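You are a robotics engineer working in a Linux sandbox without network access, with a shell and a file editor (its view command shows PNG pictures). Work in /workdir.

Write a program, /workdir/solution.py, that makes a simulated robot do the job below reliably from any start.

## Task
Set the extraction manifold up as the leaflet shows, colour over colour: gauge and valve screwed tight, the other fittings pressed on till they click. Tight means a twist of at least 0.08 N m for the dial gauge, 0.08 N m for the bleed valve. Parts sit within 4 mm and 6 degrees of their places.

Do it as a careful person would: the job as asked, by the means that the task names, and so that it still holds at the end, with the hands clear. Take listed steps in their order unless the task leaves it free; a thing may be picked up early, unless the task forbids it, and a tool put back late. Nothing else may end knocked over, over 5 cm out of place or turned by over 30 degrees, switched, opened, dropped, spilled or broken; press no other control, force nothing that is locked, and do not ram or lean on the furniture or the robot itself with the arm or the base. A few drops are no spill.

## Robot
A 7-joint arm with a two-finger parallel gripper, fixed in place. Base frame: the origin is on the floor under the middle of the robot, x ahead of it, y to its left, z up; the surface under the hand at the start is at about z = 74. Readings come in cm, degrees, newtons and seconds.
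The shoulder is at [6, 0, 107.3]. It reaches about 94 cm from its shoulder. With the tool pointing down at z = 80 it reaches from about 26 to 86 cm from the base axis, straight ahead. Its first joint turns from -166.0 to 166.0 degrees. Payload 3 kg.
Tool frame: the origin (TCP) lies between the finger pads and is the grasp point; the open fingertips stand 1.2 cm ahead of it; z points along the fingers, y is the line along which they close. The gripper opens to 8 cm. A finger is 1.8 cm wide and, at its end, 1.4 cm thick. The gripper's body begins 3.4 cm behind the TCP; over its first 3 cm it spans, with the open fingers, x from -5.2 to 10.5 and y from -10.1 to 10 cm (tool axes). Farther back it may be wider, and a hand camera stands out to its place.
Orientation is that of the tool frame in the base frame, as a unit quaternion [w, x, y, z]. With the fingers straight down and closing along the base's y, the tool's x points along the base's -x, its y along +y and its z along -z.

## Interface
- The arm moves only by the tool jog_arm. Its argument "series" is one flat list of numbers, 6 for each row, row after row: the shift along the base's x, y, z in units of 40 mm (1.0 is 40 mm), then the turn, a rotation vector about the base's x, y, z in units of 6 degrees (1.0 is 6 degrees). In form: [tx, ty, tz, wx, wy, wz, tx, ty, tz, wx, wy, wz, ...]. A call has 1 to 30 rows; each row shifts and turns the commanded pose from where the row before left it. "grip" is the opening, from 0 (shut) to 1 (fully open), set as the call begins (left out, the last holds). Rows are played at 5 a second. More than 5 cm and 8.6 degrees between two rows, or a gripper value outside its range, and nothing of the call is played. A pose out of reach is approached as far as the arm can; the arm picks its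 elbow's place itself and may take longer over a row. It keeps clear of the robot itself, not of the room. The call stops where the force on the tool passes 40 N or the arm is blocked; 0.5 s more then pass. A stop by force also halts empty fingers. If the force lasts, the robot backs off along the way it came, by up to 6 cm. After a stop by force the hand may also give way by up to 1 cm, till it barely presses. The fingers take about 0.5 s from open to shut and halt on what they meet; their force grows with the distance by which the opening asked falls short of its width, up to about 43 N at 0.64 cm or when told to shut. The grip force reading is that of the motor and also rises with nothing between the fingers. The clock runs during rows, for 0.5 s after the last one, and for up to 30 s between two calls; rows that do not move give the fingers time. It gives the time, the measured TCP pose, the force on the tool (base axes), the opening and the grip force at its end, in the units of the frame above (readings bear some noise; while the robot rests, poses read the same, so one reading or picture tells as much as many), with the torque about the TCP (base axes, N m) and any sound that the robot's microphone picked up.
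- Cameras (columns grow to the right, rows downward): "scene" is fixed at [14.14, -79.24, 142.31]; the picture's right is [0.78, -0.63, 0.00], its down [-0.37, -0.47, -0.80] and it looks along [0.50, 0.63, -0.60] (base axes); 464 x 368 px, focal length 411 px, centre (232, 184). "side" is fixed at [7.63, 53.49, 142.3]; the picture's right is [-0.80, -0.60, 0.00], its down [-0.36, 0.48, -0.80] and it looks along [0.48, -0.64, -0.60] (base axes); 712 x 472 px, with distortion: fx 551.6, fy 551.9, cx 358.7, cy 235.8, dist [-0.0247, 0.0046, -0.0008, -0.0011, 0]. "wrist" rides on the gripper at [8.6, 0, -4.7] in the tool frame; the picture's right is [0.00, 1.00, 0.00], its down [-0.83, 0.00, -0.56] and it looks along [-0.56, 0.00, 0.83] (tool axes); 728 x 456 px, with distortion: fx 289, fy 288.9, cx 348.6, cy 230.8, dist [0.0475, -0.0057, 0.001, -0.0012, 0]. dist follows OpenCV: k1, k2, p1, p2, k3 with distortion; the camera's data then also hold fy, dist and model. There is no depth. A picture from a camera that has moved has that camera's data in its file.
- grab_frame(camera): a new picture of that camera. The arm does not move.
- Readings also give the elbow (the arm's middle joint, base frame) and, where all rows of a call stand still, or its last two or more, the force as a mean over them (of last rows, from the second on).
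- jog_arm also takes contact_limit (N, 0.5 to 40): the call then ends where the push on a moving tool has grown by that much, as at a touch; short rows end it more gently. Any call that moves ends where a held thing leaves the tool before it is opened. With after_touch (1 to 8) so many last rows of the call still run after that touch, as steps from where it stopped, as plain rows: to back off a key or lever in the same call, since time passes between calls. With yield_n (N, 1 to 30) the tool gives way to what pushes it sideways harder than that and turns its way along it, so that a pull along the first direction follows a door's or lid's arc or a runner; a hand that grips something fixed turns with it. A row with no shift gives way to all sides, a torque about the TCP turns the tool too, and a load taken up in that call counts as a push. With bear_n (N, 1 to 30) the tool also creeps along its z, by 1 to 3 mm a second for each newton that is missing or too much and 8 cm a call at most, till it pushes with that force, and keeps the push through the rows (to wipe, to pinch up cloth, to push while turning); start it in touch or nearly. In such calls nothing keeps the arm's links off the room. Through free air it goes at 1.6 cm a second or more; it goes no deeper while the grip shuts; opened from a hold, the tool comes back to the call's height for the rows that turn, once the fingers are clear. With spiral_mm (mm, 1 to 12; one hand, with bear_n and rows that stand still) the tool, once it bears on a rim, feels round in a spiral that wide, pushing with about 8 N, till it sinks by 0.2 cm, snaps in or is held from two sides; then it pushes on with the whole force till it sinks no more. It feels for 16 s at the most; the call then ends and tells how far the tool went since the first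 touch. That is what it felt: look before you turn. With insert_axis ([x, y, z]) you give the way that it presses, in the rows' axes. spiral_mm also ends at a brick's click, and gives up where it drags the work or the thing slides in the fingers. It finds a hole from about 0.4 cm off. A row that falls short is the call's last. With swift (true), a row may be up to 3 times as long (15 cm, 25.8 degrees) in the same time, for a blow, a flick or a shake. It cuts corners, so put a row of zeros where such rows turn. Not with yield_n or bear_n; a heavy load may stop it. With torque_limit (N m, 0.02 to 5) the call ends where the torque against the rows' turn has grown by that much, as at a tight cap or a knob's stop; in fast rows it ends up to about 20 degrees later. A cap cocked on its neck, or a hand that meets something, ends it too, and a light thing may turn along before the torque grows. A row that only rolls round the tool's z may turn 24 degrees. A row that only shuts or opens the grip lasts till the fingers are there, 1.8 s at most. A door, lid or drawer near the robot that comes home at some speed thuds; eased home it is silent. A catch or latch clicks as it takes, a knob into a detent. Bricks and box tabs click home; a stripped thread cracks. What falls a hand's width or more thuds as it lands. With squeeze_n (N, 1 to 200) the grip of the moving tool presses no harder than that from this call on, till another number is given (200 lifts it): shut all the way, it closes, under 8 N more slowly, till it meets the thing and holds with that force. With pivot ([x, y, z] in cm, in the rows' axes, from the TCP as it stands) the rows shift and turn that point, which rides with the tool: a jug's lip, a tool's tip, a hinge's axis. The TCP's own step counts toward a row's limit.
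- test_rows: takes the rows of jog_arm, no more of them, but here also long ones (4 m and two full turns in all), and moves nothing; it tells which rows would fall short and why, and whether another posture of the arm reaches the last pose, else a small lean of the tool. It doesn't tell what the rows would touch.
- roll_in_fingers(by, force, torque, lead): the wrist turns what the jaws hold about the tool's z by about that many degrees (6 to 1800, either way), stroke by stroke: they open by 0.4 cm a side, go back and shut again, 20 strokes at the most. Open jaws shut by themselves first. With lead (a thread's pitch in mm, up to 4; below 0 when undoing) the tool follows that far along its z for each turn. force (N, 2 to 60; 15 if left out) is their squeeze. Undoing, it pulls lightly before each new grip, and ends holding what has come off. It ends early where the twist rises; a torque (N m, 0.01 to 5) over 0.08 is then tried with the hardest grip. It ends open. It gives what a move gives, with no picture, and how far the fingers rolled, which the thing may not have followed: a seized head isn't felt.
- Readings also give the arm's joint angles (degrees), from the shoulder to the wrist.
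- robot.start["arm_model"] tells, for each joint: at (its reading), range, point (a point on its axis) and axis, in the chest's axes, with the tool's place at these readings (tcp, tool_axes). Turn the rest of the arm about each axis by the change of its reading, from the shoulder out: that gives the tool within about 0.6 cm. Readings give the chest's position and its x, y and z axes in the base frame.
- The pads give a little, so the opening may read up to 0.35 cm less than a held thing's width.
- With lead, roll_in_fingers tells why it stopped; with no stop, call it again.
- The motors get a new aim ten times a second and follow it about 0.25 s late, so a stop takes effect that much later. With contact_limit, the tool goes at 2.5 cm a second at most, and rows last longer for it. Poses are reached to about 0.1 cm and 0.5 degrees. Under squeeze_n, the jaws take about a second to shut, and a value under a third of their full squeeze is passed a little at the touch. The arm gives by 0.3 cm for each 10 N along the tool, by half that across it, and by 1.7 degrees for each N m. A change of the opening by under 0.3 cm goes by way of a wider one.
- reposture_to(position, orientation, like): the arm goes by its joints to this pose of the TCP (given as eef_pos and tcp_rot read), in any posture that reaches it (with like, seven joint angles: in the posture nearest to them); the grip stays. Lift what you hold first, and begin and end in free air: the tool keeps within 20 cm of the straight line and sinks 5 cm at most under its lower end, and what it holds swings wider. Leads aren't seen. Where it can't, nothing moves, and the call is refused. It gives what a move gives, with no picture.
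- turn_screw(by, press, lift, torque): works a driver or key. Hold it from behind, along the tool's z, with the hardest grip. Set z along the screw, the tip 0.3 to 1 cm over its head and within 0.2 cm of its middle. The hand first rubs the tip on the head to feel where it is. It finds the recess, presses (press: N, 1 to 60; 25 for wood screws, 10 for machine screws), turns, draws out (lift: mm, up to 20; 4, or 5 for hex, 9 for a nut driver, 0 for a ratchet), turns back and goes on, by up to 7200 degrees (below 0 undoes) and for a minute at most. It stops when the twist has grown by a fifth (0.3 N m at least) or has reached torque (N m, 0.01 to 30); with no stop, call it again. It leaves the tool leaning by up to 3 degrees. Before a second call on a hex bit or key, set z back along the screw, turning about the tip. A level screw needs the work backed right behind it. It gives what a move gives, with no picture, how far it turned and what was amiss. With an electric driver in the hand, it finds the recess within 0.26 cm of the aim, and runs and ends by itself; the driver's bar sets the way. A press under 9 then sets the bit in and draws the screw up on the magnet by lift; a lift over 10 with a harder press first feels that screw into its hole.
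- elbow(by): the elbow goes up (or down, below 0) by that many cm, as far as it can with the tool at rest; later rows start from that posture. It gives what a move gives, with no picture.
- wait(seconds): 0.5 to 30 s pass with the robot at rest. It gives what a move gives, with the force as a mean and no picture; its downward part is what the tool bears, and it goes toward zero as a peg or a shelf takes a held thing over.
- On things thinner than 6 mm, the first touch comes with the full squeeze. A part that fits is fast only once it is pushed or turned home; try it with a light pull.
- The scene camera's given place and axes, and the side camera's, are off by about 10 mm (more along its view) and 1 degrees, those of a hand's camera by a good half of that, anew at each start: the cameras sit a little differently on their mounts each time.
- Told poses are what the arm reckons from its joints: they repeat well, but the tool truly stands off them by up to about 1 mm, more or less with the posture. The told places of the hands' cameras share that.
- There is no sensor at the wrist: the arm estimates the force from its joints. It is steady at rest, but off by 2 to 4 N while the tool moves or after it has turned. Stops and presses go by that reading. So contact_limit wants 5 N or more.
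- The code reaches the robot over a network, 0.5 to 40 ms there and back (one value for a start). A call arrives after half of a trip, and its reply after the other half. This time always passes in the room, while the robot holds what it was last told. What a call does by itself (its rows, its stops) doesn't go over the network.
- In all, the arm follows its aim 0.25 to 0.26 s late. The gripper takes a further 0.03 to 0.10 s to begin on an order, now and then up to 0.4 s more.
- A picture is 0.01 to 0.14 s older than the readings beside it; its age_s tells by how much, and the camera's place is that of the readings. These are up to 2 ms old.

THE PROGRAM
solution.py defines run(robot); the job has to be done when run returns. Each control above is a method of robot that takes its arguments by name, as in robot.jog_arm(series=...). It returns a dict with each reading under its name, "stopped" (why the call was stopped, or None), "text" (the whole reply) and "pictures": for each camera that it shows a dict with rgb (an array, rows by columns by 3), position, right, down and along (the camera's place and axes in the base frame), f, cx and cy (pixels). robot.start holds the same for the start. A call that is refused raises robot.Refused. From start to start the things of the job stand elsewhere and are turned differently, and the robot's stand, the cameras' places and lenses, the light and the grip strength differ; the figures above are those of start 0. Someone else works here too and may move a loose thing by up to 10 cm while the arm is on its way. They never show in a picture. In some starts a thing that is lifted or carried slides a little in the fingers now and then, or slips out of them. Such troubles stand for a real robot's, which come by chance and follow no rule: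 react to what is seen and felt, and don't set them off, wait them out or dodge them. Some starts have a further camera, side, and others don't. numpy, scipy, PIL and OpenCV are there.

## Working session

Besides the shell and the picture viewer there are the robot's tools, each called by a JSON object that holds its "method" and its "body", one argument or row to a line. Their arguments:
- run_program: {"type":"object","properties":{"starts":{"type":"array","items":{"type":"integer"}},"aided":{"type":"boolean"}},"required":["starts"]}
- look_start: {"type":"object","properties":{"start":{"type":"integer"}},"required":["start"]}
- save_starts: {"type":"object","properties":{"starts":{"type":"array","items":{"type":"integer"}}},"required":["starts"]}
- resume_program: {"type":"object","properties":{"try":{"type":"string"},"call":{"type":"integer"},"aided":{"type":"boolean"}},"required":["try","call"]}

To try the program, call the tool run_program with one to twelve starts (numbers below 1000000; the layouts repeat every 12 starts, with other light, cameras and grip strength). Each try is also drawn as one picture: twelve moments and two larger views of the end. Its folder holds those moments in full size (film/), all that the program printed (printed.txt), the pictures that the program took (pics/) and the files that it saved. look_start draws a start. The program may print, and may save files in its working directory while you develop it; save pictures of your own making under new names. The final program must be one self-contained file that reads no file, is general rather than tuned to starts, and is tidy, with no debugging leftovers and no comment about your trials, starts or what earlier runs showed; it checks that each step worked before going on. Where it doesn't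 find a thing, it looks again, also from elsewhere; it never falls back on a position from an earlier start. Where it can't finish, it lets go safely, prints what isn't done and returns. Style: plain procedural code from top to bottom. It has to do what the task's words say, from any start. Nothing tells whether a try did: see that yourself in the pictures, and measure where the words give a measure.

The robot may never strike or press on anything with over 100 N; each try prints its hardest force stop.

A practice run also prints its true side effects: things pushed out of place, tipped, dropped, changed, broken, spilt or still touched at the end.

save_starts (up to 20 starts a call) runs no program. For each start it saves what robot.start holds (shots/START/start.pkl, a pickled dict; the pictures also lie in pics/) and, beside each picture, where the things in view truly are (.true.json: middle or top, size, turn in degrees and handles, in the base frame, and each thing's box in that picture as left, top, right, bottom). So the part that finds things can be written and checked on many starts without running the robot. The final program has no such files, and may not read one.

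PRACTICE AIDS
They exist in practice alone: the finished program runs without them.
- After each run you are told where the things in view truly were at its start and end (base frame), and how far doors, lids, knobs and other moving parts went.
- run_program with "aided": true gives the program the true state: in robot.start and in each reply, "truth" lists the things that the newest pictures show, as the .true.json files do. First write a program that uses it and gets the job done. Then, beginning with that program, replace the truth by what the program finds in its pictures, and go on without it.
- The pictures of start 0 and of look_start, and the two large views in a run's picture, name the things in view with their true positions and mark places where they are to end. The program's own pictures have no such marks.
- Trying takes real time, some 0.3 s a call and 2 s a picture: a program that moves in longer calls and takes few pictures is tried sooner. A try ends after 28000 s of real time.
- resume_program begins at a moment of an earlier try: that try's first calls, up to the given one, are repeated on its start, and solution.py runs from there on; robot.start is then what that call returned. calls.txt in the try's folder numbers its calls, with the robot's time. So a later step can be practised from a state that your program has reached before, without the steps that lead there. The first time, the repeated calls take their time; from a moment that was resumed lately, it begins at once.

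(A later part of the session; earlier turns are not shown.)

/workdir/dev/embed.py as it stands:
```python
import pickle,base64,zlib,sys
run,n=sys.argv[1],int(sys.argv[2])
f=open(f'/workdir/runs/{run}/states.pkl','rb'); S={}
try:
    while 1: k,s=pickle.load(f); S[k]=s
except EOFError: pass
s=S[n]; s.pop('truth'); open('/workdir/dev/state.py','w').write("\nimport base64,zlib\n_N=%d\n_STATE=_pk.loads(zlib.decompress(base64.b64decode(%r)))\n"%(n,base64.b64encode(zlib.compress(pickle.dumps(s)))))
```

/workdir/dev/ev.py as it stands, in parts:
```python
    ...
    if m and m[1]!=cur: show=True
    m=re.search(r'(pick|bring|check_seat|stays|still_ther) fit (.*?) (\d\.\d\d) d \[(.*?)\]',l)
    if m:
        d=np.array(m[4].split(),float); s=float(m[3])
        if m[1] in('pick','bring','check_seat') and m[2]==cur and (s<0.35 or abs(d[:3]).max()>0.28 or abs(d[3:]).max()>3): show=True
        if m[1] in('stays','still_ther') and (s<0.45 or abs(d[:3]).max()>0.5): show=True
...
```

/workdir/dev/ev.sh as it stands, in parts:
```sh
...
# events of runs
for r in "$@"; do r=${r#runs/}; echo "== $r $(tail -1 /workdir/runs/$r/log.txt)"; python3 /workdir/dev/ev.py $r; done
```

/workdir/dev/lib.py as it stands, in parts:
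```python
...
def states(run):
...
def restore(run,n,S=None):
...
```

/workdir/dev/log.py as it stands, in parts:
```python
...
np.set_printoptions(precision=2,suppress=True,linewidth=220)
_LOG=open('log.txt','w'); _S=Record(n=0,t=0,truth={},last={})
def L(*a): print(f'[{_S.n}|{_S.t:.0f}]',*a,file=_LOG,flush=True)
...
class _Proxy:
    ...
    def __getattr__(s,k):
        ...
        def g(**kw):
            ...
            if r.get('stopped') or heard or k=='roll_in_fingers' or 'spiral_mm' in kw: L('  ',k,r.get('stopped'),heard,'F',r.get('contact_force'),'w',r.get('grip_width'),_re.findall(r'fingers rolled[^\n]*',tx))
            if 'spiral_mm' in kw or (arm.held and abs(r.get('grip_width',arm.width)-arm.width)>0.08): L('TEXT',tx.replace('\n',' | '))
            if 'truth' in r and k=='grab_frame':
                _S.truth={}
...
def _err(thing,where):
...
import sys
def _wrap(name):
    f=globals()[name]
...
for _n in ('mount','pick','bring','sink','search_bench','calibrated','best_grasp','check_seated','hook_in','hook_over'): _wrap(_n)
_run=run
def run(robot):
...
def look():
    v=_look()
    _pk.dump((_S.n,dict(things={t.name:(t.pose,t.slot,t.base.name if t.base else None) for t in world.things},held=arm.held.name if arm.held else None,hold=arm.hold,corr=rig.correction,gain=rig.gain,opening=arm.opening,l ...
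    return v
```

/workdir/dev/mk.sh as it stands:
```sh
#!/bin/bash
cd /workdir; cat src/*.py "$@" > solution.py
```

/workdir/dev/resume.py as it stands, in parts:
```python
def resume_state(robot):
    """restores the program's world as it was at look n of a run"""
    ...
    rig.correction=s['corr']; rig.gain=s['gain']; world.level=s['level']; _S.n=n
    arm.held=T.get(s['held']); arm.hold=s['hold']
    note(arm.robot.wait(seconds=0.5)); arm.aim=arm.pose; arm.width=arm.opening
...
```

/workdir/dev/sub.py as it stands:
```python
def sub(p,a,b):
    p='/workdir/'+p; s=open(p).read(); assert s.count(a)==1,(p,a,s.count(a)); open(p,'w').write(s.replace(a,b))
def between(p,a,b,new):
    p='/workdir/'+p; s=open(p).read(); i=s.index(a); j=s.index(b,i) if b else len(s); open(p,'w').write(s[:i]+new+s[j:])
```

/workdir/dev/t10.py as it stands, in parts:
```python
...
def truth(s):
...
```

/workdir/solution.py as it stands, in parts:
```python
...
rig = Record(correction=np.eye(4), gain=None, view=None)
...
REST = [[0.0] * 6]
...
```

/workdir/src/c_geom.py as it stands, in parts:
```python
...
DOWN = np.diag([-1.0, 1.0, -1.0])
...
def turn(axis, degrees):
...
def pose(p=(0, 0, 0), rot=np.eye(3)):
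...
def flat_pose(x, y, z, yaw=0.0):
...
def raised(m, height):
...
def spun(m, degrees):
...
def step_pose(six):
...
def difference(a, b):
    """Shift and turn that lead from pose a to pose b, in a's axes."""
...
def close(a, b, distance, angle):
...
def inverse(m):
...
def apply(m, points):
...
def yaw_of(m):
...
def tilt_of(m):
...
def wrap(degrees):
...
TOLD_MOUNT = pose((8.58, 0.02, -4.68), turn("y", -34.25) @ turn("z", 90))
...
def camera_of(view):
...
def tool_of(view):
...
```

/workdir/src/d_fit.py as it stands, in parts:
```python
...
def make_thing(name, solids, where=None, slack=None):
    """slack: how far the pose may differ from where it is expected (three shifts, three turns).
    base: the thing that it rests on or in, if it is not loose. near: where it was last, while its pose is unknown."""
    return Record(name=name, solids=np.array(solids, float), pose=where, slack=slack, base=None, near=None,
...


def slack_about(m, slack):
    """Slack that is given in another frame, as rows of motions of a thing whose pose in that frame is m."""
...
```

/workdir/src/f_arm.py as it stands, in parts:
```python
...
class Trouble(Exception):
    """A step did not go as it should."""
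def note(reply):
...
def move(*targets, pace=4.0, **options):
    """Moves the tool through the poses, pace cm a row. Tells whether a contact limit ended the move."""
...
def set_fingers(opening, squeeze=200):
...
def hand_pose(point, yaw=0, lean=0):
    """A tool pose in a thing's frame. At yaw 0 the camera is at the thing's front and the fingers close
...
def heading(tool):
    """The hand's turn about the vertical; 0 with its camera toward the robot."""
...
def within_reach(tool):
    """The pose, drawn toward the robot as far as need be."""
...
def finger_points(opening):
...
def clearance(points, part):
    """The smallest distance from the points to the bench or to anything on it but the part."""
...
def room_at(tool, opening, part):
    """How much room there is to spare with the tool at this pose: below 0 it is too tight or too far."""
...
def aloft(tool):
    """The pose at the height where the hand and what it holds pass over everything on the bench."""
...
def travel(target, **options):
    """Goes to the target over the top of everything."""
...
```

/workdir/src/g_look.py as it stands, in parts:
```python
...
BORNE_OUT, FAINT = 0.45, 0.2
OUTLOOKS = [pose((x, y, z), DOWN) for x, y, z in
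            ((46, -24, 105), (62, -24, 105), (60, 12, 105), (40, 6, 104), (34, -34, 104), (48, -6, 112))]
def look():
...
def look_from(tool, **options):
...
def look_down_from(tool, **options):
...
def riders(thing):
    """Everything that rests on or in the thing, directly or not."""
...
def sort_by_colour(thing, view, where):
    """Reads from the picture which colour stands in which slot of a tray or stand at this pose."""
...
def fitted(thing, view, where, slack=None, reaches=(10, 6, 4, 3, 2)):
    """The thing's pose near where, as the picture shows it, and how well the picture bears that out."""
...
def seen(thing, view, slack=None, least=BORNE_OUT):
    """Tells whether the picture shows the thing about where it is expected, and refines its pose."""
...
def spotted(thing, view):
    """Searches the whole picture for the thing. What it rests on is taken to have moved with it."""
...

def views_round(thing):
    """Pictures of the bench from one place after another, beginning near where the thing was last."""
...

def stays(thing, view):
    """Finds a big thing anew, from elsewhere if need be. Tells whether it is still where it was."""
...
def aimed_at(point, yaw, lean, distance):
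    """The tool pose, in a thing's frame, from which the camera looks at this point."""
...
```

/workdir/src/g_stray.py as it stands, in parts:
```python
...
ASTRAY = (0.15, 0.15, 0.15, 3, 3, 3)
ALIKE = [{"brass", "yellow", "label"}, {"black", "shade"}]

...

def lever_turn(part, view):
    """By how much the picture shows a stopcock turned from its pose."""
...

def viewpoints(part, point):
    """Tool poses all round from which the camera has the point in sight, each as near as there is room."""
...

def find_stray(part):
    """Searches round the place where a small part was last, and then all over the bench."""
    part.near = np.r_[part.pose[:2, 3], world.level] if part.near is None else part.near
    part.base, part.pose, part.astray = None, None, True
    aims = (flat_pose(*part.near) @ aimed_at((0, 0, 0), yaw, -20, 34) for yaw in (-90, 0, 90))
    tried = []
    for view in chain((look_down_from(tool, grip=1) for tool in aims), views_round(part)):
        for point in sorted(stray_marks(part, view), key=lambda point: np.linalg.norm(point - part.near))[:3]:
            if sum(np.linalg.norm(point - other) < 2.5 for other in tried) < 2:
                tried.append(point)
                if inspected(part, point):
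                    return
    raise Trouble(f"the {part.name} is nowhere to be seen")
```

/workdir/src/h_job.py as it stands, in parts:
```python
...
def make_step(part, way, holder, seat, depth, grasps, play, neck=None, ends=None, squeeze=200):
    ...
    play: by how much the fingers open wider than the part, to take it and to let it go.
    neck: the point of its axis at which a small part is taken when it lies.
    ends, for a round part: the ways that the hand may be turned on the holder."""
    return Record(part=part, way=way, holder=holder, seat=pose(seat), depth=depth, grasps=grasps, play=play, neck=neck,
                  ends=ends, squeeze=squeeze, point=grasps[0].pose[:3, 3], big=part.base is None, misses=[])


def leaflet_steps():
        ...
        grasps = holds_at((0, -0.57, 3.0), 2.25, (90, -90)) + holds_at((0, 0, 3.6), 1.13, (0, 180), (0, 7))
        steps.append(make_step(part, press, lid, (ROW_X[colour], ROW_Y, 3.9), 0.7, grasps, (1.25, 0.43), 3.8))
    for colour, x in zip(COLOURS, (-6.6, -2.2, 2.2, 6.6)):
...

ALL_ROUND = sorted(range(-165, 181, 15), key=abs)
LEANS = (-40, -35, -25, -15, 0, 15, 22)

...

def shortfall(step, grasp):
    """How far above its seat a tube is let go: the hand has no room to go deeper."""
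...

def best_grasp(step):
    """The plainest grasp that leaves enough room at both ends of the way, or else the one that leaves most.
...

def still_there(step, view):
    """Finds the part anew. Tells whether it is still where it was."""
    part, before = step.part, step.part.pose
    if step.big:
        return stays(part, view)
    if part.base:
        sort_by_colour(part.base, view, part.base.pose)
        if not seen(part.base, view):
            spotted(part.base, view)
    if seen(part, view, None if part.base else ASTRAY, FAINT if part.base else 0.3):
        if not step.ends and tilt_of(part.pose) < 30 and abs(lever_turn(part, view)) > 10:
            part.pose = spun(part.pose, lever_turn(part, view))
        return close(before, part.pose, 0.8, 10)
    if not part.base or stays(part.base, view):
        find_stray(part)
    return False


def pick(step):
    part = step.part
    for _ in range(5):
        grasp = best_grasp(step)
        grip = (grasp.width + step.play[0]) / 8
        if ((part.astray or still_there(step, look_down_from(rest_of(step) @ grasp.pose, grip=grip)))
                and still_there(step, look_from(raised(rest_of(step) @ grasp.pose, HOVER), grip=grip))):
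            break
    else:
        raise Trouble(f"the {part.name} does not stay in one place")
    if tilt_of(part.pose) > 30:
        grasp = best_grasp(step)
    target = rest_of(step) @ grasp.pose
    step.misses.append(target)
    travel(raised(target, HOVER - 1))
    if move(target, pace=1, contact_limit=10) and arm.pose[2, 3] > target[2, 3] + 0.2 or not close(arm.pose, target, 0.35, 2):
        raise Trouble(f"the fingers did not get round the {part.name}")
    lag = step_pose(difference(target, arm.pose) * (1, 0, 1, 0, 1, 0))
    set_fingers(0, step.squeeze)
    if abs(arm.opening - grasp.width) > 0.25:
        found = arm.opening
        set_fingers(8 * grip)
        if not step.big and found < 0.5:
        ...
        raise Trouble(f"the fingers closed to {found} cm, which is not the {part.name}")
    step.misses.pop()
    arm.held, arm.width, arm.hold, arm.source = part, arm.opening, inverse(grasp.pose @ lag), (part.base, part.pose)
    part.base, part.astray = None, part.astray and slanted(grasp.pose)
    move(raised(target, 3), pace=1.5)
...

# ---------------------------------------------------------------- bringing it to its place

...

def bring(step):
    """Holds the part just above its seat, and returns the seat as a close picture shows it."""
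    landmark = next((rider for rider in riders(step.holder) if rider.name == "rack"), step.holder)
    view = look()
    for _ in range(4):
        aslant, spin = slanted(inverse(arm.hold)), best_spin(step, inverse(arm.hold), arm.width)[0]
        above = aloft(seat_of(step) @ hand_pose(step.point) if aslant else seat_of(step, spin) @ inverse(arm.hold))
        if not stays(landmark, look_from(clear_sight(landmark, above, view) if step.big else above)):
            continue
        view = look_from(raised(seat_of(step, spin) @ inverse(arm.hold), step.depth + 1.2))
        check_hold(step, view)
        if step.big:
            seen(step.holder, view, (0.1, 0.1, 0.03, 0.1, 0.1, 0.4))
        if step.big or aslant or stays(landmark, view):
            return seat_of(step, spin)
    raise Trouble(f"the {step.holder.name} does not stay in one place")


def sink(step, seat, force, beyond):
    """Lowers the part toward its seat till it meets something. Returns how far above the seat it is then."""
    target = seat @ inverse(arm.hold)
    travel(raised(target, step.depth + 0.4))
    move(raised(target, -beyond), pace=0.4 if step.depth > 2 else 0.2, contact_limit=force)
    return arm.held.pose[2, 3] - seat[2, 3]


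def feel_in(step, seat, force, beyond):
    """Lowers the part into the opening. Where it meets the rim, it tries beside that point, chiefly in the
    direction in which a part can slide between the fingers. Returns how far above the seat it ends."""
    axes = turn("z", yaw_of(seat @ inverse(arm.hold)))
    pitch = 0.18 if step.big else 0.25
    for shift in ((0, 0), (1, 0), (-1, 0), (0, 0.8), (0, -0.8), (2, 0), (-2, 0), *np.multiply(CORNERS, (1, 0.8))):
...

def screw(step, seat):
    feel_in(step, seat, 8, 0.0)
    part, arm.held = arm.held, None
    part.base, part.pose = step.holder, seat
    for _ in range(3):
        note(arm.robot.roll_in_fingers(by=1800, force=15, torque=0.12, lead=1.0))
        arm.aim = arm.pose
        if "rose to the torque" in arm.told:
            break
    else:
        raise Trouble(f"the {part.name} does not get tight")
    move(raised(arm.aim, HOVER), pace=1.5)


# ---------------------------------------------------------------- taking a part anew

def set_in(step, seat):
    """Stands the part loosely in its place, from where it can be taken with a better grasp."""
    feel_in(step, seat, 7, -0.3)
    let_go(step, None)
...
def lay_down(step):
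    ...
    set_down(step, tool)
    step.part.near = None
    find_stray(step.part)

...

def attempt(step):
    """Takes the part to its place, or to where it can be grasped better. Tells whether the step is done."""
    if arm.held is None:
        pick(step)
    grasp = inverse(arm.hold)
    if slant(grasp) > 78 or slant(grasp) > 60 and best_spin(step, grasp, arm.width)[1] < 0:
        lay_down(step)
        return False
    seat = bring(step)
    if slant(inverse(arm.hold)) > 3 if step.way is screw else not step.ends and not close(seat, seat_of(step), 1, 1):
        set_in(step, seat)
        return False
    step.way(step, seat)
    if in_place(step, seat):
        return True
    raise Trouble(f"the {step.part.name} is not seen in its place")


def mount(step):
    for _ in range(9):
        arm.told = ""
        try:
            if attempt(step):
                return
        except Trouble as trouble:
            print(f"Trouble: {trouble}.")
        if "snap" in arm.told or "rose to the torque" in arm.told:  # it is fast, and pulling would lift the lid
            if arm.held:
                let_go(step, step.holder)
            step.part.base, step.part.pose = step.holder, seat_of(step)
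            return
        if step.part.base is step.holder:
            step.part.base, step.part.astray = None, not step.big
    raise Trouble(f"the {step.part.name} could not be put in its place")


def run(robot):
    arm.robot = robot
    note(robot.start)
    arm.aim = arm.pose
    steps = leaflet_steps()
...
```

```bash
cd /workdir && grep -h -i -e 'left the' -e thud -e "'heard: pop" -e slipped runs/0[12]*/log.txt | cut -c1-330 | head -20; grep -h -o "heard: [a-z, ]*" runs/*/log.txt | sort | uniq -c; grep -h -o "fingers rolled.*" runs/022*/log.txt | sed 's/[0-9.]\+/N/g' | sort | uniq -c
```

```text
[30|51]  ! pick rack the rack slipped out of the fingers
[247|318]    jog_arm stopped in row 7: the held thing left the tool; the commanded pose is now the measured one ['heard: thud'] F [-0.2, 0.6, 2.1] w 0.0 []
[247|318] TEXT time: 317.7 | eef_pos: [57.57, -27.7, 94.94] | tcp_rot: [0.004, 0.189, 0.982, -0.001] | contact_force: [-0.2, 0.6, 2.1] | moment: [-0.01, -0.21, -0.18] | grip_width: 0.0 | grasp_force: 0.1 | joint angles: [-16.4, 14.9, -12.3, 118.6, 4.4, 46.5, -9.5] | elbow: [20.82, -6.19, 135.81] | joints allow a turn about the t
[247|318]  ! bring gauge the gauge slipped out of the fingers
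[223|409]    roll_in_fingers the grip shut on nothing ['heard: thud'] F [0.8, 0.9, 0.1] w 0.0 ['fingers rolled: 140.0']
[349|629]    jog_arm None ['heard: pop'] F [0.0, -0.1, 0.3] w 1.83 []
[488|903]    jog_arm None ['heard: pop, thud, thud, thud, thud'] F [3.5, -0.3, 1.0] w 3.96 []
[489|908]    jog_arm None ['heard: thud, thud'] F [1.2, 0.3, 1.1] w 3.26 []
[544|993]    jog_arm None ['heard: thud, thud'] F [2.9, 0.5, -0.3] w 4.03 []
[545|994]    jog_arm None ['heard: thud, thud'] F [2.2, 0.3, 0.0] w 4.03 []
[279|610]    jog_arm stopped in row 9: the held thing left the tool; the commanded pose is now the measured one ['heard: thud'] F [0.5, 0.8, -3.0] w 0.0 []
[279|610] TEXT time: 609.5 | eef_pos: [53.43, -34.58, 96.1] | tcp_rot: [0.006, 0.077, 0.997, -0.003] | contact_force: [0.5, 0.8, -3.0] | moment: [0.07, 0.07, 0.0] | grip_width: 0.0 | grasp_force: 29.6 | joint angles: [-9.6, 15.2, -27.5, 118.0, 9.4, 48.1, -33.7] | elbow: [20.49, -6.29, 135.92] | joints allow a turn about the tool
[279|610]  ! bring right stopper the right stopper slipped out of the fingers
[32|58]  ! pick rack the rack slipped out of the fingers
[339|692]    jog_arm stopped in row 3: the held thing left the tool; the commanded pose is now the measured one [] F [-0.1, -0.1, 0.2] w 0.0 []
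[339|692] TEXT time: 691.7 | eef_pos: [49.13, -31.04, 84.51] | tcp_rot: [0.0, 0.717, -0.697, 0.004] | contact_force: [-0.1, -0.1, 0.2] | moment: [0.15, -0.13, -0.22] | grip_width: 0.0 | grasp_force: 29.0 | joint angles: [-19.4, 19.8, -15.5, 131.3, 10.4, 29.6, -134.6] | elbow: [22.4, -8.11, 134.28] | joints allow a turn about the
[339|692]  ! pick green stopcock the green stopcock slipped out of the fingers
[192|292]    jog_arm stopped in row 7: the held thing left the tool; the commanded pose is now the measured one [] F [-0.2, -1.5, -0.5] w 0.0 []
[192|292] TEXT time: 292.3 | eef_pos: [54.17, -24.86, 94.73] | tcp_rot: [0.002, -0.517, 0.856, 0.0] | contact_force: [-0.2, -1.5, -0.5] | moment: [0.24, -0.12, -0.08] | grip_width: 0.0 | grasp_force: 20.5 | joint angles: [-5.9, 9.0, -21.6, 127.6, 5.0, 44.0, -93.2] | elbow: [18.2, -4.3, 137.32] | joints allow a turn about the too
[192|292]  ! bring gauge the gauge slipped out of the fingers
      1 heard: pop
      1 heard: pop, thud, thud, thud, thud
    185 heard: snap
      1 heard: snap 
      1 heard: snap, snap
      3 heard: thud
      2 heard: thud 
      3 heard: thud, thud
     46 fingers rolled: N']
```

```bash
cd /workdir && python3 - <<'E'
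import sys; sys.path.insert(0,'dev')
from sub import *
between('src/g_stray.py','def lever_turn','def viewpoints','''def lever_pose(part, view, slides=(0,)):
    """The pose of a stopcock, turned any way about its axis, that suits the coloured areas of the picture best."""
    patch = patch_of(part, view, apply(part.pose, marked_middle(part)[0]))
    patch.looks[PAINTS.index("steel")] = 0

    def merit(where):
        return agreement(bare(part, where), [patch])

    where = max((part.pose @ flat_pose(0, 0, -slide, spin) for slide in slides for spin in ALL_ROUND), key=merit)
    for size in 1, 1, 0.5, 0.5, 0.25:
        for motion in size * np.diag((0.1, 0.1, 0.15, 8))[[2, 0, 1, 3]]:
            where = max((where @ flat_pose(*(k * motion)) for k in (0, 1, -1)), key=merit)
    return where


''')
sub('src/g_stray.py','''ALIKE = [''','''ALL_ROUND = sorted(range(-165, 181, 15), key=abs)
ALIKE = [''')
sub('src/h_job.py','''ALL_ROUND = sorted(range(-165, 181, 15), key=abs)
''','')
E
cat > dev/t35.py <<'E'
import sys,time; sys.path.insert(0,'dev')
from lib import *
import glob
for run in ('022_start18','022_start22','022_start16','023_start12'):
    S=states(run); ks=list(S); out=[]
    for name in ('red stopcock','yellow stopcock','green stopcock'):
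        h=[n for n in ks if S[n]['held']==name]
        h=[h[0],h[-1]] if len(h)==4 else h[::2]
        for n in h:
            v,T,tr=restore(run,n,S); p=T[name]; t=tr[name][0]; t0=time.time()
            true=flat_pose(*t['centre'],t['yaw'])@pose((0,0.48,-1.9))
            w=lever_pose(p,v,(0,0.4,0.8,1.2,-0.4)); t1=time.time()-t0; tool=tool_of(v)
            print(run[-2:],name[0],'true',((true[:3,3]-p.pose[:3,3])@tool[:3,:3]).round(2),round(wrap(t['yaw']-yaw_of(p.pose))),t['tilt'],'est',((w[:3,3]-p.pose[:3,3])@tool[:3,:3]).round(2),round(difference(p.pose,w)[5]),round(t1,1))
E
python3 dev/t35.py
```

```text
18 r true [-0.13  0.04  0.01] 0 0 est [0. 0. 0.] 0 0.9
18 r true [-0.08  0.02 -0.03] 25 1 est [ 0.04  0.12 -0.04] 30 0.9
18 y true [-0.04 -0.05  0.01] 0 1 est [ 0.07 -0.05 -0.  ] -2 0.8
18 y true [-0.02 -0.03  0.03] 0 0 est [-0.   -0.05  0.08] -2 0.9
18 g true [ 0.07 -0.08  0.05] 0 0 est [ 0.1  -0.05 -0.  ] -4 1.2
18 g true [ 0.18 -0.04  0.06] -30 1 est [-0.14 -0.05  0.33] -32 1.0
22 r true [-0.07  0.04  0.02] 0 0 est [-0.05  0.02  0.  ] 0 0.8
22 r true [-0.05  0.05  0.02] 0 0 est [-0.02  0.02 -0.  ] 0 0.8
22 y true [-0.01 -0.09  0.  ] -1 0 est [-0.   -0.03  0.08] -4 0.8
22 y true [-0.05 -0.12 -0.1 ] -1 0 est [ 0.02 -0.03  0.  ] 0 0.8
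22 g true [ 0.06 -0.09 -0.01] 1 1 est [-0.1  -0.05  0.15] -4 0.8
22 g true [ 0.19 -0.14  0.13] -27 3 est [-0.11 -0.06  0.33] -28 0.8
16 r true [ 0.08  0.04 -0.09] 0 0 est [-0.    0.03 -0.  ] 0 0.8
16 r true [ 0.07  0.   -0.1 ] 0 0 est [-0.    0.02  0.  ] 0 0.8
16 y true [0.14 0.01 0.04] 0 0 est [-0.07 -0.    0.15] 0 0.9
16 y true [0.13 0.02 0.05] 0 0 est [-0.02 -0.    0.19] -2 0.9
16 g true [ 0.09 -0.   -0.  ] 0 0 est [-0.22 -0.    0.19] -6 0.9
16 g true [-0.    0.05  0.01] 0 0 est [-0.25 -0.01  0.26] -8 0.9
12 r true [ 0.09 -0.03 -0.06] 0 1 est [ 0.03  0.07 -0.04] 2 0.9
12 r true [ 0.14  0.05 -0.05] 0 1 est [0.02 0.08 0.  ] 0 0.9
12 r true [0.15 0.05 0.01] 1 1 est [ 0.03  0.08 -0.  ] 0 0.9
12 r true [0.16 0.02 0.02] -3 0 est [0.07 0.05 0.04] 0 0.9
12 r true [0.29 0.05 0.02] -10 0 est [0.16 0.07 0.08] -8 0.9
12 r true [0.37 0.1  0.03] -16 1 est [-0.    0.1   0.21] -13 0.9
12 r true [0.34 0.12 0.07] -23 0 est [0.08 0.11 0.15] -20 1.6
12 r true [0.3  0.19 0.06] -30 0 est [0.12 0.14 0.15] -29 1.5
12 r true [0.26 0.2  0.04] -35 0 est [0.08 0.16 0.15] -34 1.1
12 y true [-0.02  0.03 -0.12] 0 0 est [ 0.03  0.06 -0.25] 1 0.9
12 y true [-0.04  0.07  0.17] -1 0 est [0.05 0.07 0.  ] 0 0.8
12 y true [-0.03  0.01  0.13] 0 0 est [ 0.05  0.07 -0.  ] 0 0.9
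12 y true [-0.09  0.08  0.16] 0 0 est [ 0.07  0.07 -0.04] -2 0.9
```

```bash
cd /workdir && python3 - <<'E'
import sys; sys.path.insert(0,'dev')
from sub import *
sub('src/g_stray.py','''    for size in 1, 1, 0.5, 0.5, 0.25:
        for motion in size * np.diag((0.1, 0.1, 0.15, 8))[[2, 0, 1, 3]]:
            where = max((where @ flat_pose(*(k * motion)) for k in (0, 1, -1)), key=merit)
    return where
''','''    sideways = camera_of(view)[:3, 0]
    for size in 1, 1, 0.5, 0.5, 0.25:
        where = max((where @ pose((0, 0, 0.15 * k)) for k in (0, size, -size)), key=merit)
        where = max((pose(0.1 * k * sideways) @ where for k in (0, size, -size)), key=merit)
        where = max((spun(where, 8 * k) for k in (0, size, -size)), key=merit)
    return where
''')
E
python3 dev/t35.py | awk '{print $0}' | cut -c1-90
```

```text
18 r true [-0.13  0.04  0.01] 0 0 est [0. 0. 0.] 0 0.8
18 r true [-0.08  0.02 -0.03] 25 1 est [ 0.    0.12 -0.  ] 30 0.8
18 y true [-0.04 -0.05  0.01] 0 1 est [-0.   -0.05  0.04] -4 0.8
18 y true [-0.02 -0.03  0.03] 0 0 est [-0.   -0.05  0.08] -2 0.8
18 g true [ 0.07 -0.08  0.05] 0 0 est [-0.   -0.05  0.15] -6 0.8
18 g true [ 0.18 -0.04  0.06] -30 1 est [-0.   -0.02  0.21] -34 0.8
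22 r true [-0.07  0.04  0.02] 0 0 est [-0.    0.02 -0.04] 0 0.8
22 r true [-0.05  0.05  0.02] 0 0 est [-0.    0.02  0.  ] 0 0.8
22 y true [-0.01 -0.09  0.  ] -1 0 est [ 0.   -0.02  0.07] -6 0.8
22 y true [-0.05 -0.12 -0.1 ] -1 0 est [ 0.   -0.05 -0.  ] 2 0.8
22 g true [ 0.06 -0.09 -0.01] 1 1 est [ 0.   -0.05  0.15] -8 0.8
22 g true [ 0.19 -0.14  0.13] -27 3 est [ 0.   -0.05  0.21] -28 0.7
16 r true [ 0.08  0.04 -0.09] 0 0 est [ 0.    0.02 -0.  ] 0 0.8
16 r true [ 0.07  0.   -0.1 ] 0 0 est [ 0.    0.02 -0.  ] 0 0.8
16 y true [0.14 0.01 0.04] 0 0 est [ 0.   -0.    0.07] 0 0.7
16 y true [0.13 0.02 0.05] 0 0 est [-0.   -0.    0.19] -2 0.6
16 g true [ 0.09 -0.   -0.  ] 0 0 est [-0.   -0.    0.04] -8 0.8
16 g true [-0.    0.05  0.01] 0 0 est [ 0.   -0.    0.04] -8 0.8
12 r true [ 0.09 -0.03 -0.06] 0 1 est [-0.    0.07 -0.04] 2 0.8
12 r true [ 0.14  0.05 -0.05] 0 1 est [-0.    0.07  0.  ] 2 0.8
12 r true [0.15 0.05 0.01] 1 1 est [-0.    0.07  0.  ] 2 0.8
12 r true [0.16 0.02 0.02] -3 0 est [-0.    0.05  0.08] -4 0.7
12 r true [0.29 0.05 0.02] -10 0 est [-0.    0.07  0.15] -6 0.7
12 r true [0.37 0.1  0.03] -16 1 est [-0.    0.1   0.21] -13 0.8
12 r true [0.34 0.12 0.07] -23 0 est [-0.    0.1   0.19] -20 0.7
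12 r true [0.3  0.19 0.06] -30 0 est [-0.    0.15  0.23] -27 0.8
12 r true [0.26 0.2  0.04] -35 0 est [-0.    0.15  0.23] -36 0.8
12 y true [-0.02  0.03 -0.12] 0 0 est [-0.    0.07 -0.21] 1 0.8
12 y true [-0.04  0.07  0.17] -1 0 est [-0.    0.05  0.04] -2 0.8
12 y true [-0.03  0.01  0.13] 0 0 est [-0.    0.07  0.04] 0 0.8
12 y true [-0.09  0.08  0.16] 0 0 est [-0.    0.07  0.  ] 0 0.7
```

```bash
cd /workdir && python3 - <<'E'
import sys; sys.path.insert(0,'dev')
from sub import *
J='src/h_job.py'
sub(J,'''    neck: the point of its axis at which a small part is taken when it lies.
    ends, for a round part: the ways that the hand may be turned on the holder."""
    return Record(part=part, way=way, holder=holder, seat=pose(seat), depth=depth, grasps=grasps, play=play, neck=neck,
                  ends=ends, squeeze=squeeze, point=grasps[0].pose[:3, 3], big=part.base is None, misses=[])
''','''    neck: how far from its tip a small part is taken when it lies.
    ends, for a round part: the ways that the hand may be turned on the holder."""
    return Record(part=part, way=way, holder=holder, seat=pose(seat), depth=depth, grasps=grasps, play=play,
                  neck=neck, ends=ends, squeeze=squeeze, point=grasps[0].pose[:3, 3], big=part.base is None,
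                  lever=part.name.endswith("stopcock"), misses=[])
''')
sub(J,'grasps, (1.25, 0.43), 3.8))','grasps, (1.25, 0.43), 2.9))')
between(J,'def shortfall','def best_grasp','''def askew(step, grasp):
    """Tells whether the part must be taken anew before it is made fast: a screw is turned about the fingers'
    axis, and a lever points the right way only if the fingers have squared it."""
    if step.lever:
        return slanted(grasp) or min(abs(grasp[:2, 1])) > 0.1
    return step.way is screw and slant(grasp) > 3


def shortfall(step, grasp):
    """How far above its seat a tube is let go: the hand has no room to go deeper."""
    return 0 if step.way is not drop_in else 2.2 if slanted(grasp) else 0.45


def best_spin(step, grasp, width):
    """The turn of the part in its seat that leaves the hand enough room, or else the most, and that room."""
    yaw = np.degrees(np.arctan2(-grasp[1, 1], -grasp[0, 1]))
    ends = ALL_ROUND if slanted(grasp) and not step.big else step.ends
    spins = [end - yaw for end in ends] if ends else [0]
    tools = [raised(seat_of(step, spin) @ grasp, shortfall(step, grasp)) for spin in spins]
    rooms = [min(0.3, room_at(tool, width + step.play[1], step.part)) for tool in tools]
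    best = int(np.argmax(rooms - 0.1 * np.linspace(0, 1, len(rooms))))
    return spins[best], rooms[best]


def level_grasps(step):
    """Grasps on a part that lies or stands on its head. The fingers close level and across it, and reach as low
    as they can. Those that point most nearly along the part come first."""
    part, width, grasps = step.part, step.grasps[0].width, []
    point, on_head = apply(part.pose, (*step.point[:2], step.neck)), tilt_of(part.pose) > 160
    along = part.pose[:3, 0 if on_head else 2]
    lowest = max(point[2], apply(part.pose, (0, 0, step.neck / 2))[2]) - 0.3
    for yaw in range(0, 360, 30 if on_head and not step.lever else 180):
        for lean in LEANS:
            tool = pose(point, turn("z", np.degrees(np.arctan2(along[1], along[0])) + yaw) @ turn("y", -lean) @ DOWN)
            tips = apply(tool, finger_points(width + step.play[0]))
            lift = 0
            while clearance(tips + (0, 0, lift), part) < 0.1 and tips[:, 2].min() + lift < lowest:
                lift += 0.04
            grasps.append(Record(pose=inverse(part.pose) @ raised(tool, lift), width=width))
    return sorted(grasps, key=lambda grasp: slant(grasp.pose))


''')
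between(J,'def still_there','# ---------------------------------------------------------------- bringing','''def still_there(step, view):
    """Finds the part anew. Tells whether it is still where it was."""
    part, before = step.part, step.part.pose
    if step.big:
        return stays(part, view)
    if part.base:
        sort_by_colour(part.base, view, part.base.pose)
        if not seen(part.base, view):
            spotted(part.base, view)
    if seen(part, view, None if part.base else ASTRAY, FAINT if part.base else 0.3):
        if step.lever and tilt_of(part.pose) < 30:
            twist = difference(part.pose, lever_pose(part, view, ALL_ROUND))[5]
            part.pose = spun(part.pose, twist * (abs(twist) > 8))
        return close(before, part.pose, 0.8, 8)
    if not part.base or stays(part.base, view):
        find_stray(part)
    return False


def hover_over(step):
    """Brings the open fingers just above the part, and returns the grasp to take it with."""
    part = step.part
    for _ in range(5):
        grasp = best_grasp(step)
        grip = (grasp.width + step.play[0]) / 8
        if ((part.astray or still_there(step, look_down_from(rest_of(step) @ grasp.pose, grip=grip)))
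                and still_there(step, look_from(raised(rest_of(step) @ grasp.pose, HOVER), grip=grip))):
            return grasp if tilt_of(part.pose) < 30 else best_grasp(step)
    raise Trouble(f"the {part.name} does not stay in one place")


def pick(step, grasp):
    part, target = step.part, rest_of(step) @ grasp.pose
    step.misses.append(target)
    travel(raised(target, HOVER - 1))
    touched = move(target, pace=1, contact_limit=10)
    if touched and arm.pose[2, 3] > target[2, 3] + 0.2 or not close(arm.pose, target, 0.35, 2):
        raise Trouble(f"the fingers did not get round the {part.name}")
    lag = step_pose(difference(target, arm.pose) * (1, 0, 1, 0, 1, 0))
    set_fingers(0, step.squeeze)
    width = arm.opening
    if abs(width - grasp.width) > 0.25:
        set_fingers(grasp.width + step.play[0])
        if not step.big and width < 0.5:
            find_stray(part)
        raise Trouble(f"the fingers closed to {width} cm, which is not the {part.name}")
    step.misses.pop()
    arm.held, arm.width, arm.hold, arm.source = part, width, inverse(grasp.pose @ lag), (part.base, part.pose)
    part.base, part.astray = None, part.astray and slanted(grasp.pose)
    move(raised(target, 3), pace=1.5)
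    check_hold(step, look())


def check_hold(step, view):
    """Measures how the part sits in the fingers: it may have slid, swivelled or twisted between them.
    On a small part, slight changes are the picture's own error."""
    part, tool = arm.held, tool_of(view)
    if step.lever and not slanted(inverse(arm.hold)):
        turned = lever_pose(part, view, ALL_ROUND[:7], (0, 0.4, 0.8, 1.2))
        if abs(difference(part.pose, turned)[5]) > 8:
            part.pose, arm.hold, arm.width = turned, inverse(tool) @ turned, arm.opening
    square = pose(rot=turn("y", np.degrees(np.arctan2(-arm.hold[0, 2], -arm.hold[2, 2]))))
    hold = inverse(square) @ arm.hold
    slack = slack_about(hold, (0.3, 0.05, 0.2, 0.5, 4, 3) if step.big else (0.06, 0.1, 0.4, 0.05, 2, 1))
    where, support = fitted(part, view, part.pose, slack)
    if support < 0.55:
        for slide in 0.5, 1.0, -0.5:
            other, better = fitted(part, view, part.pose @ pose((0, 0, -slide)), slack)
            if better > max(support + 0.2, 0.6):
                where, support = other, better
    if support > BORNE_OUT:
        change = difference(np.eye(4), inverse(tool @ square) @ where @ inverse(hold))
        if not step.big:
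            change[abs(change) < (0.2, np.inf, 0.17, np.inf, 3, np.inf)] = 0
        arm.hold = square @ step_pose(change) @ hold
        part.pose = tool @ arm.hold


''')
between(J,'def bring','def feel_in','''def bring(step):
    """Holds the part just above its seat, and returns the seat as a close picture shows it."""
    landmark = next((rider for rider in riders(step.holder) if rider.name == "rack"), step.holder)
    arrived = np.linalg.norm(arm.held.pose[:2, 3] - seat_of(step)[:2, 3]) < 1 and not step.big
    if not arrived:
        move(raised(arm.aim, 5), pace=2.5)
    for _ in range(4):
        aslant, spin = slanted(inverse(arm.hold)), best_spin(step, inverse(arm.hold), arm.width)[0]
        above = aloft(seat_of(step) @ hand_pose(step.point) if aslant else seat_of(step, spin) @ inverse(arm.hold))
        if not arrived and not stays(landmark, look_from(clear_sight(landmark, above, look()) if step.big else above)):
            continue
        view = look_from(raised(seat_of(step, spin) @ inverse(arm.hold), step.depth + 1.2))
        check_hold(step, view)
        if step.big:
            seen(step.holder, view, (0.1, 0.1, 0.03, 0.1, 0.1, 0.4))
        if step.big or aslant or stays(landmark, view):
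            return seat_of(step, spin)
        arrived = False
    raise Trouble(f"the {step.holder.name} does not stay in one place")


def sink(step, seat, force, beyond):
    """Lowers the part toward its seat till it meets something. Returns how far above the seat it is then."""
    target = seat @ inverse(arm.hold)
    if not close(arm.aim, raised(target, step.depth + 0.4), 0.06, 0.5):
        travel(raised(target, step.depth + 0.4))
    move(raised(target, -beyond), pace=0.4 if step.depth > 2 else 0.2, contact_limit=force)
    return arm.held.pose[2, 3] - seat[2, 3]


''')
between(J,'def screw','# ---------------------------------------------------------------- taking a part anew','''def screw(step, seat):
    feel_in(step, seat, 8, 0.0)
    part, arm.held = arm.held, None
    part.base, part.pose = step.holder, seat
    for _ in range(4):
        if "rose to the torque" not in arm.told and arm.opening > 1:
            note(arm.robot.roll_in_fingers(by=1800, force=15, torque=0.12, lead=1.0))
    arm.aim = arm.pose
    move(raised(arm.aim, HOVER), pace=1.5)
    if "rose to the torque" not in arm.told:
        step.stuck = in_place(step, seat)
        raise Trouble(f"the {part.name} does not get tight")


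''')
sub(J,'''lever=part.name.endswith("stopcock"), misses=[])''','''lever=part.name.endswith("stopcock"), misses=[], stuck=False)''')
between(J,'def attempt',None,'''def attempt(step):
    """Takes the part to its place, or to where it can be grasped better. Tells whether the step is done."""
    if arm.held is None:
        grasp, seat, where = hover_over(step), seat_of(step), step.part.pose
        if step.way not in (press, screw) and close(spun(seat, yaw_of(inverse(seat) @ where) * bool(step.ends)),
                                                    where, 0.4, 5):
            return True
        pick(step, grasp)
    grasp = inverse(arm.hold)
    if slant(grasp) > 78 or slant(grasp) > 60 and best_spin(step, grasp, arm.width)[1] < 0:
        lay_down(step)
        return False
    seat = bring(step)
    if step.lever:  # it cannot be turned any more once it has clicked
        check_hold(step, look_from(raised(seat, step.depth + 0.4) @ inverse(arm.hold)))
    if askew(step, inverse(arm.hold)):
        set_in(step, seat)
        return False
    step.way(step, seat)
    if not in_place(step, seat):
        raise Trouble(f"the {step.part.name} is not seen in its place")
    return True


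def mount(step):
    part = step.part
    for _ in range(10):
        arm.told, done = "", False
        try:
            done = attempt(step)
        except Trouble as trouble:
            print(f"Trouble: {trouble}.")
        if not done and ("snap" in arm.told or "rose to the torque" in arm.told):  # pulling would lift the lid
            if arm.held:
                let_go(step, step.holder)
            part.pose, done = seat_of(step), True
        if done:
            part.base, part.astray = step.holder, False
            return
        if step.stuck:
            break
        if part.base is step.holder:
            part.base, part.astray = None, not step.big
    raise Trouble(f"the {part.name} could not be put in its place")


def withdraw(step):
    """Puts back what the hand still holds, and takes the hand clear of everything."""
    try:
        if arm.held:
            set_down(step, arm.source[1] @ inverse(arm.hold), arm.source[0])
        move(within_reach(raised(arm.aim, max(0, aloft(arm.aim)[2, 3] - arm.aim[2, 3]))))
    except Trouble as trouble:
        print(f"The hand may not be clear: {trouble}.")


def run(robot):
    arm.robot = robot
    note(robot.start)
    arm.aim = arm.pose
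    steps, done = leaflet_steps(), 0
    try:
        survey(world.things[0])
        for step in steps:
            mount(step)
            done += 1
    except (Trouble, robot.Refused) as trouble:
        print(f"Stopped: {trouble}. Not done: {', '.join(step.part.name for step in steps[done:])}.")
    withdraw(steps[min(done, len(steps) - 1)])
''')
G='src/g_stray.py'
sub(G,'def lever_pose(part, view, slides=(0,)):','def lever_pose(part, view, spins, slides=(0,)):')
sub(G,'''turned any way about its axis''','''turned about its axis''')
sub(G,'for slide in slides for spin in ALL_ROUND)','for slide in slides for spin in spins)')
sub(G,'''ALL_ROUND = sorted(range(-165, 181, 15), key=abs)
''','')
sub(J,'LEANS = (','''ALL_ROUND = sorted(range(-165, 181, 15), key=abs)
LEANS = (''')
between(G,'def find_stray',None,'''def find_stray(part):
    """Searches round the place where a small part was last, and then all over the bench."""
    before, tried = (part.base, part.pose, part.astray), []
    near = np.r_[part.pose[:2, 3], world.level] if part.near is None else part.near
    part.base, part.pose, part.astray = None, None, True
    aims = (flat_pose(*near) @ aimed_at((0, 0, 0), yaw, -20, 34) for yaw in (-90, 0, -180))
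    try:
        for view in chain((look_down_from(tool, grip=1) for tool in aims), views_round(near)):
            for point in sorted(stray_marks(part, view), key=lambda point: np.linalg.norm(point - near))[:3]:
                if sum(np.linalg.norm(point - other) < 2.5 for other in tried) < 2:
                    tried.append(point)
                    if inspected(part, point):
                        part.near = None
                        return
    finally:
        if part.pose is None:
            part.base, part.pose, part.astray = before
    raise Trouble(f"the {part.name} is nowhere to be seen")


''')
K='src/g_look.py'
between(K,'def views_round','def stays','''def views_round(point):
    """Pictures of the bench from one place after another, beginning near the point."""
    for outlook in sorted(OUTLOOKS, key=lambda m: np.linalg.norm(m[:2, 3] + (12, 0) - point[:2])):
        yield look_down_from(outlook)


def search_bench(thing):
    for view in views_round(OUTLOOKS[0][:2, 3] + (12, 0) if thing.pose is None else thing.pose[:3, 3]):
        if spotted(thing, view):
            return view
    raise Trouble(f"the {thing.name} is nowhere to be seen")


''')
sub('src/d_fit.py','''    base: the thing that it rests on or in, if it is not loose. near: where it was last, while its pose is unknown."""''','''    base: the thing that it rests on or in, if it is not loose. near: the spot above which it left the fingers.
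    astray: whether a small part is neither in its slot nor fast in its place."""''')
sub(J,'''    step.misses.pop()
    arm.held,''','''    step.misses.pop()
    part.near = None
    arm.held,''')
sub(J,'''    step.part.near = None
    find_stray(step.part)''','''    find_stray(step.part)''')
E
grep -n "aims = " src/g_stray.py; python3 -c "
import sys; sys.path.insert(0,'dev')
from lib import *
for yaw in (-90,0,90,-180):
    t=flat_pose(55,-30,74)@aimed_at((0,0,0),yaw,-20,34); print(yaw,heading(t),t[:3,3],(t@TOLD_MOUNT)[:3,3])
"
```

```text
161:    aims = (flat_pose(*near) @ aimed_at((0, 0, 0), yaw, -20, 34) for yaw in (-90, 0, -180))
-90 29.48495404525775 [ 53.093 -30.02   99.622] [ 46.631 -30.    106.954]
0 120.1103851134194 [ 55.02  -31.907  99.622] [ 55.    -38.369 106.954]
90 207.7812327643652 [ 56.907 -29.98   99.622] [ 63.369 -30.    106.954]
-180 -62.9346893358217 [ 54.98  -28.093  99.622] [ 55.    -21.631 106.954]
```

```bash
cd /workdir && python3 - <<'E'
import sys; sys.path.insert(0,'dev')
from sub import *
J='src/h_job.py'
sub(J,'feel_in(step, seat, 7, -0.3)','feel_in(step, seat, 7, -0.38 if step.lever else 0)')
G='dev/log.py'
between(G,'def _wrap(name)','_run=run','''def _true(name):
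    ts=_S.truth.get(name if 'stopper' not in name else 'stopper',[])
    return [(t['centre'],t['yaw'],t['tilt']) for t in ts]
def _ax(m): return f"tilt {tilt_of(m):.0f} bear {np.degrees(np.arctan2(m[1,2],m[0,2])):.0f}"
def _wrap(name):
    f=globals()[name]
    def g(*a,**k):
        what=getattr(getattr(a[0],'part',a[0]),'name','') if a else ''
        if name in ('mount','search_bench','calibrated'): L(name,what)
        if name in ('find_stray','lay_down','set_in'): L(' *',name,what)
        if name=='check_hold': h0=arm.hold
        t0=_time.process_time()
        try: r=f(*a,**k)
        except Trouble as e:
            if not hasattr(e,'told'): L(' !',name,what,e); e.told=1
            raise
        if name=='pick':
            gr=a[1]; L(' *' if slanted(gr.pose) else '  ','picked w',arm.width,'heading',round(heading(arm.aim)),'slant',round(slant(gr.pose)),'lean',round(180-tilt_of(arm.aim)),'room',round(room_at(arm.source[1]@gr.pose,gr.width+a[0].play[0],a[0].part),2),np.round(best_spin(a[0],gr.pose,gr.width),2))
        if name=='sink': L('  sink',round(r,2),'lateral',difference(a[1],arm.held.pose)[:2])
        if name in('hook_in','hook_over'): L('  hooked',difference(a[1],a[0].part.pose))
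        if name=='calibrated': L('  ',r,difference(np.eye(4),rig.correction),world.level)
        if name=='inspected' and not r: L(' * inspected',a[1].round(0),r)
        if name=='likeliest': L(' * likeliest',apply(r[0],(0,0,a[0].solids[:,4].max()/2)).round(1),_ax(r[0]),'sup',round(r[1],2),'true',min(_true(what),key=lambda t:np.linalg.norm(t[0]-a[2]),default=''),'cpu',round(_time.process_time()-t0,1))
        if name=='check_hold' and arm.held and not close(h0,arm.hold,0.1,1.5): L(' * hold' if not a[0].big or not close(h0,arm.hold,0.4,4) else '   hold',difference(h0,arm.hold).round(1),_err(arm.held,arm.held.pose))
        if name=='in_place': L('   in_place' if r else ' * not in_place',_err(a[0].part,a[1]))
        return r
    globals()[name]=g
for _n in ('mount','attempt','hover_over','pick','bring','sink','search_bench','calibrated','in_place','hook_in','hook_over','find_stray','lay_down','set_in','inspected','likeliest','check_hold'): _wrap(_n)
''')
sub(G,"held=arm.held.name if","astray=[t.name for t in world.things if t.astray],held=arm.held.name if")
sub(G,"""if 'spiral_mm' in kw or (arm.held and abs(r.get('grip_width',arm.width)-arm.width)>0.08): L('TEXT',tx.replace('\\n',' | '))""","""if arm.held and abs(r.get('grip_width',arm.width)-_S.w)>0.06 and _S.held is arm.held: L(' * width',_S.w,'->',r.get('grip_width'))
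            _S.w=r.get('grip_width',_S.w); _S.held=arm.held""")
sub(G,"_S=Record(n=0,t=0,truth={},last={})","_S=Record(n=0,t=0,truth={},last={},w=8,held=None)")
sub('dev/lib.py',"    arm.held=T.get(s['held'])","    for k in s.get('astray',()): T[k].astray=True\n    arm.held=T.get(s['held'])")
sub('dev/resume.py',"    arm.held=T.get(s['held'])","    for k in s.get('astray',()): T[k].astray=True\n    arm.held=T.get(s['held'])")
sub('dev/ev.py',"(pick|bring|check_seat|stays|still_ther) fit","(check_hold|in_place|g|stays|still_ther) fit")
sub('dev/ev.py',"m[1] in('pick','bring','check_seat') and m[2]==cur and (s<0.35 or abs(d[:3]).max()>0.28 or abs(d[3:]).max()>3)","m[1] in('g','check_hold','in_place') and m[2]==cur and s<0.3 and len(sys.argv)>4")
E
cat > dev/inject.py <<'E'


# ---- development: deliberate drops, and going on after a failed step
import random as _random
_DROP=Record(names=None,rng=None,share=1.0,done=set())
_bring=bring
def bring(step):
    name=step.part.name; rng=_DROP.rng
    if rng is None: rng=_DROP.rng=_random.Random(int(world.things[0].pose[0,3]*1000))
    if name not in _DROP.done:
        _DROP.done.add(name)
        if (not step.big if _DROP.names is None else any(k in name for k in _DROP.names)) and rng.random()<_DROP.share:
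            h=rng.choice((3,6,10,15,15)); u=lambda a:rng.uniform(-a,a)
            L(' * DROP',name,h+3)
            move(within_reach(pose((u(h/8),u(h/8),h))@arm.aim@step_pose((0,0,0,u(4),u(4),0))))
            note(arm.robot.jog_arm(series=[0,0,0.15,0,0,0]*4,grip=min(1,(arm.opening+1.2)/8)))
            note(arm.robot.jog_arm(series=REST[0]*5,grip=0,squeeze_n=200)); arm.aim=arm.pose
            move(raised(arm.aim,0.5))
    return _bring(step)
_mount=mount
_SKIPPED=[]
def mount(step):
    if 'cartridge' in step.part.name and step.part.name.split()[0]+' stopcock' in _SKIPPED: return
    try: _mount(step)
    except Trouble as e:
        if step.big: raise
        print('SKIP',step.part.name); L(' * SKIP',step.part.name); _SKIPPED.append(step.part.name)
        withdraw(step)
        if arm.held: arm.held=None; set_fingers(8)
        step.part.base=step.part.pose=None; world.things=[t for t in world.things if t is not step.part]
E
python3 -m pyflakes src/*.py 2>/dev/null | head -0; dev/mk.sh dev/log.py; python3 -m pyflakes solution.py 2>&1 | head; cd /tmp && python3 -c "
exec(open('/workdir/solution.py').read()); print('ok')"; cd /workdir; awk 'length>120' src/*.py
```

```text
python3.13: No module named pyflakes
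ok
```

```bash
cd /workdir && cat > dev/names.py <<'E'
import ast,builtins,sys,symtable
src=open(sys.argv[1] if len(sys.argv)>1 else '/workdir/solution.py').read()
top=symtable.symtable(src,'s','exec'); defined={s.get_name() for s in top.get_symbols() if s.is_assigned() or s.is_imported() or s.is_namespace()}; used=set()
def walk(t):
    for s in t.get_symbols():
        if s.is_referenced() and (s.is_global() or t is top):
            used.add(s.get_name())
            if s.get_name() not in defined and not hasattr(builtins,s.get_name()): print('undefined',s.get_name(),'in',t.get_name())
        if t is not top and s.is_local() and not s.is_referenced() and s.get_name()!='_' and not any(s.get_name() in c.get_identifiers() for c in t.get_children()): print('unused',s.get_name(),'in',t.get_name())
    for c in t.get_children(): walk(c)
walk(top); print('unused globals',sorted(n for n in defined-used if n!='run'))
E
dev/mk.sh; python3 dev/names.py
cat > dev/x.py <<'E'

def run(robot):
    steps,T=resume_state(robot)
    for n in ('gauge','valve','nipple','left stopper','red stopcock','red cartridge'): mount(steps[n])
    withdraw(steps['gauge'])
E
grep -n "mount gauge" runs/022_start12/log.txt; python3 dev/embed.py 022_start12 180; dev/mk.sh dev/log.py dev/inject.py dev/state.py dev/resume.py dev/x.py; python3 dev/names.py | grep undefined
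```

```text
unused z0 in frame
unused z1 in frame
unused length in frame
unused width in frame
unused bar in frame
unused paint in frame
unused fit in frame
unused x in corners_of
unused y in corners_of
unused z0 in corners_of
unused z1 in corners_of
unused hx in corners_of
unused hy in corners_of
unused .0 in genexpr
unused .0 in genexpr
unused .0 in genexpr
unused .0 in genexpr
unused .0 in genexpr
unused .0 in genexpr
unused .0 in genexpr
unused .0 in genexpr
unused step in block
unused left_out in others
unused .0 in genexpr
unused .0 in genexpr
unused thing in riders
unused .0 in genexpr
unused view in sort_by_colour
unused where in sort_by_colour
unused kind in sort_by_colour
unused .0 in genexpr
unused .0 in genexpr
unused .0 in genexpr
unused point in likeliest
unused lever in likeliest
unused .0 in genexpr
unused .0 in genexpr
unused .0 in genexpr
unused .0 in genexpr
unused .0 in genexpr
unused .0 in genexpr
unused .0 in genexpr
unused point in holds_at
unused width in holds_at
unused yaws in holds_at
unused width in best_spin
unused yaw in best_spin
unused .0 in genexpr
unused .0 in genexpr
unused .0 in genexpr
unused .0 in genexpr
unused .0 in genexpr
unused globals ['UP']
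117:[180|278] mount gauge
```

```bash
cd /workdir && sed -i '/print(.unused.,s.get_name/d' dev/names.py && sed -i '/^UP = /d' src/c_geom.py && dev/mk.sh dev/log.py dev/inject.py dev/state.py dev/resume.py dev/x.py; python3 dev/names.py
```

```text
unused globals ['rest_force', 'tru']
```

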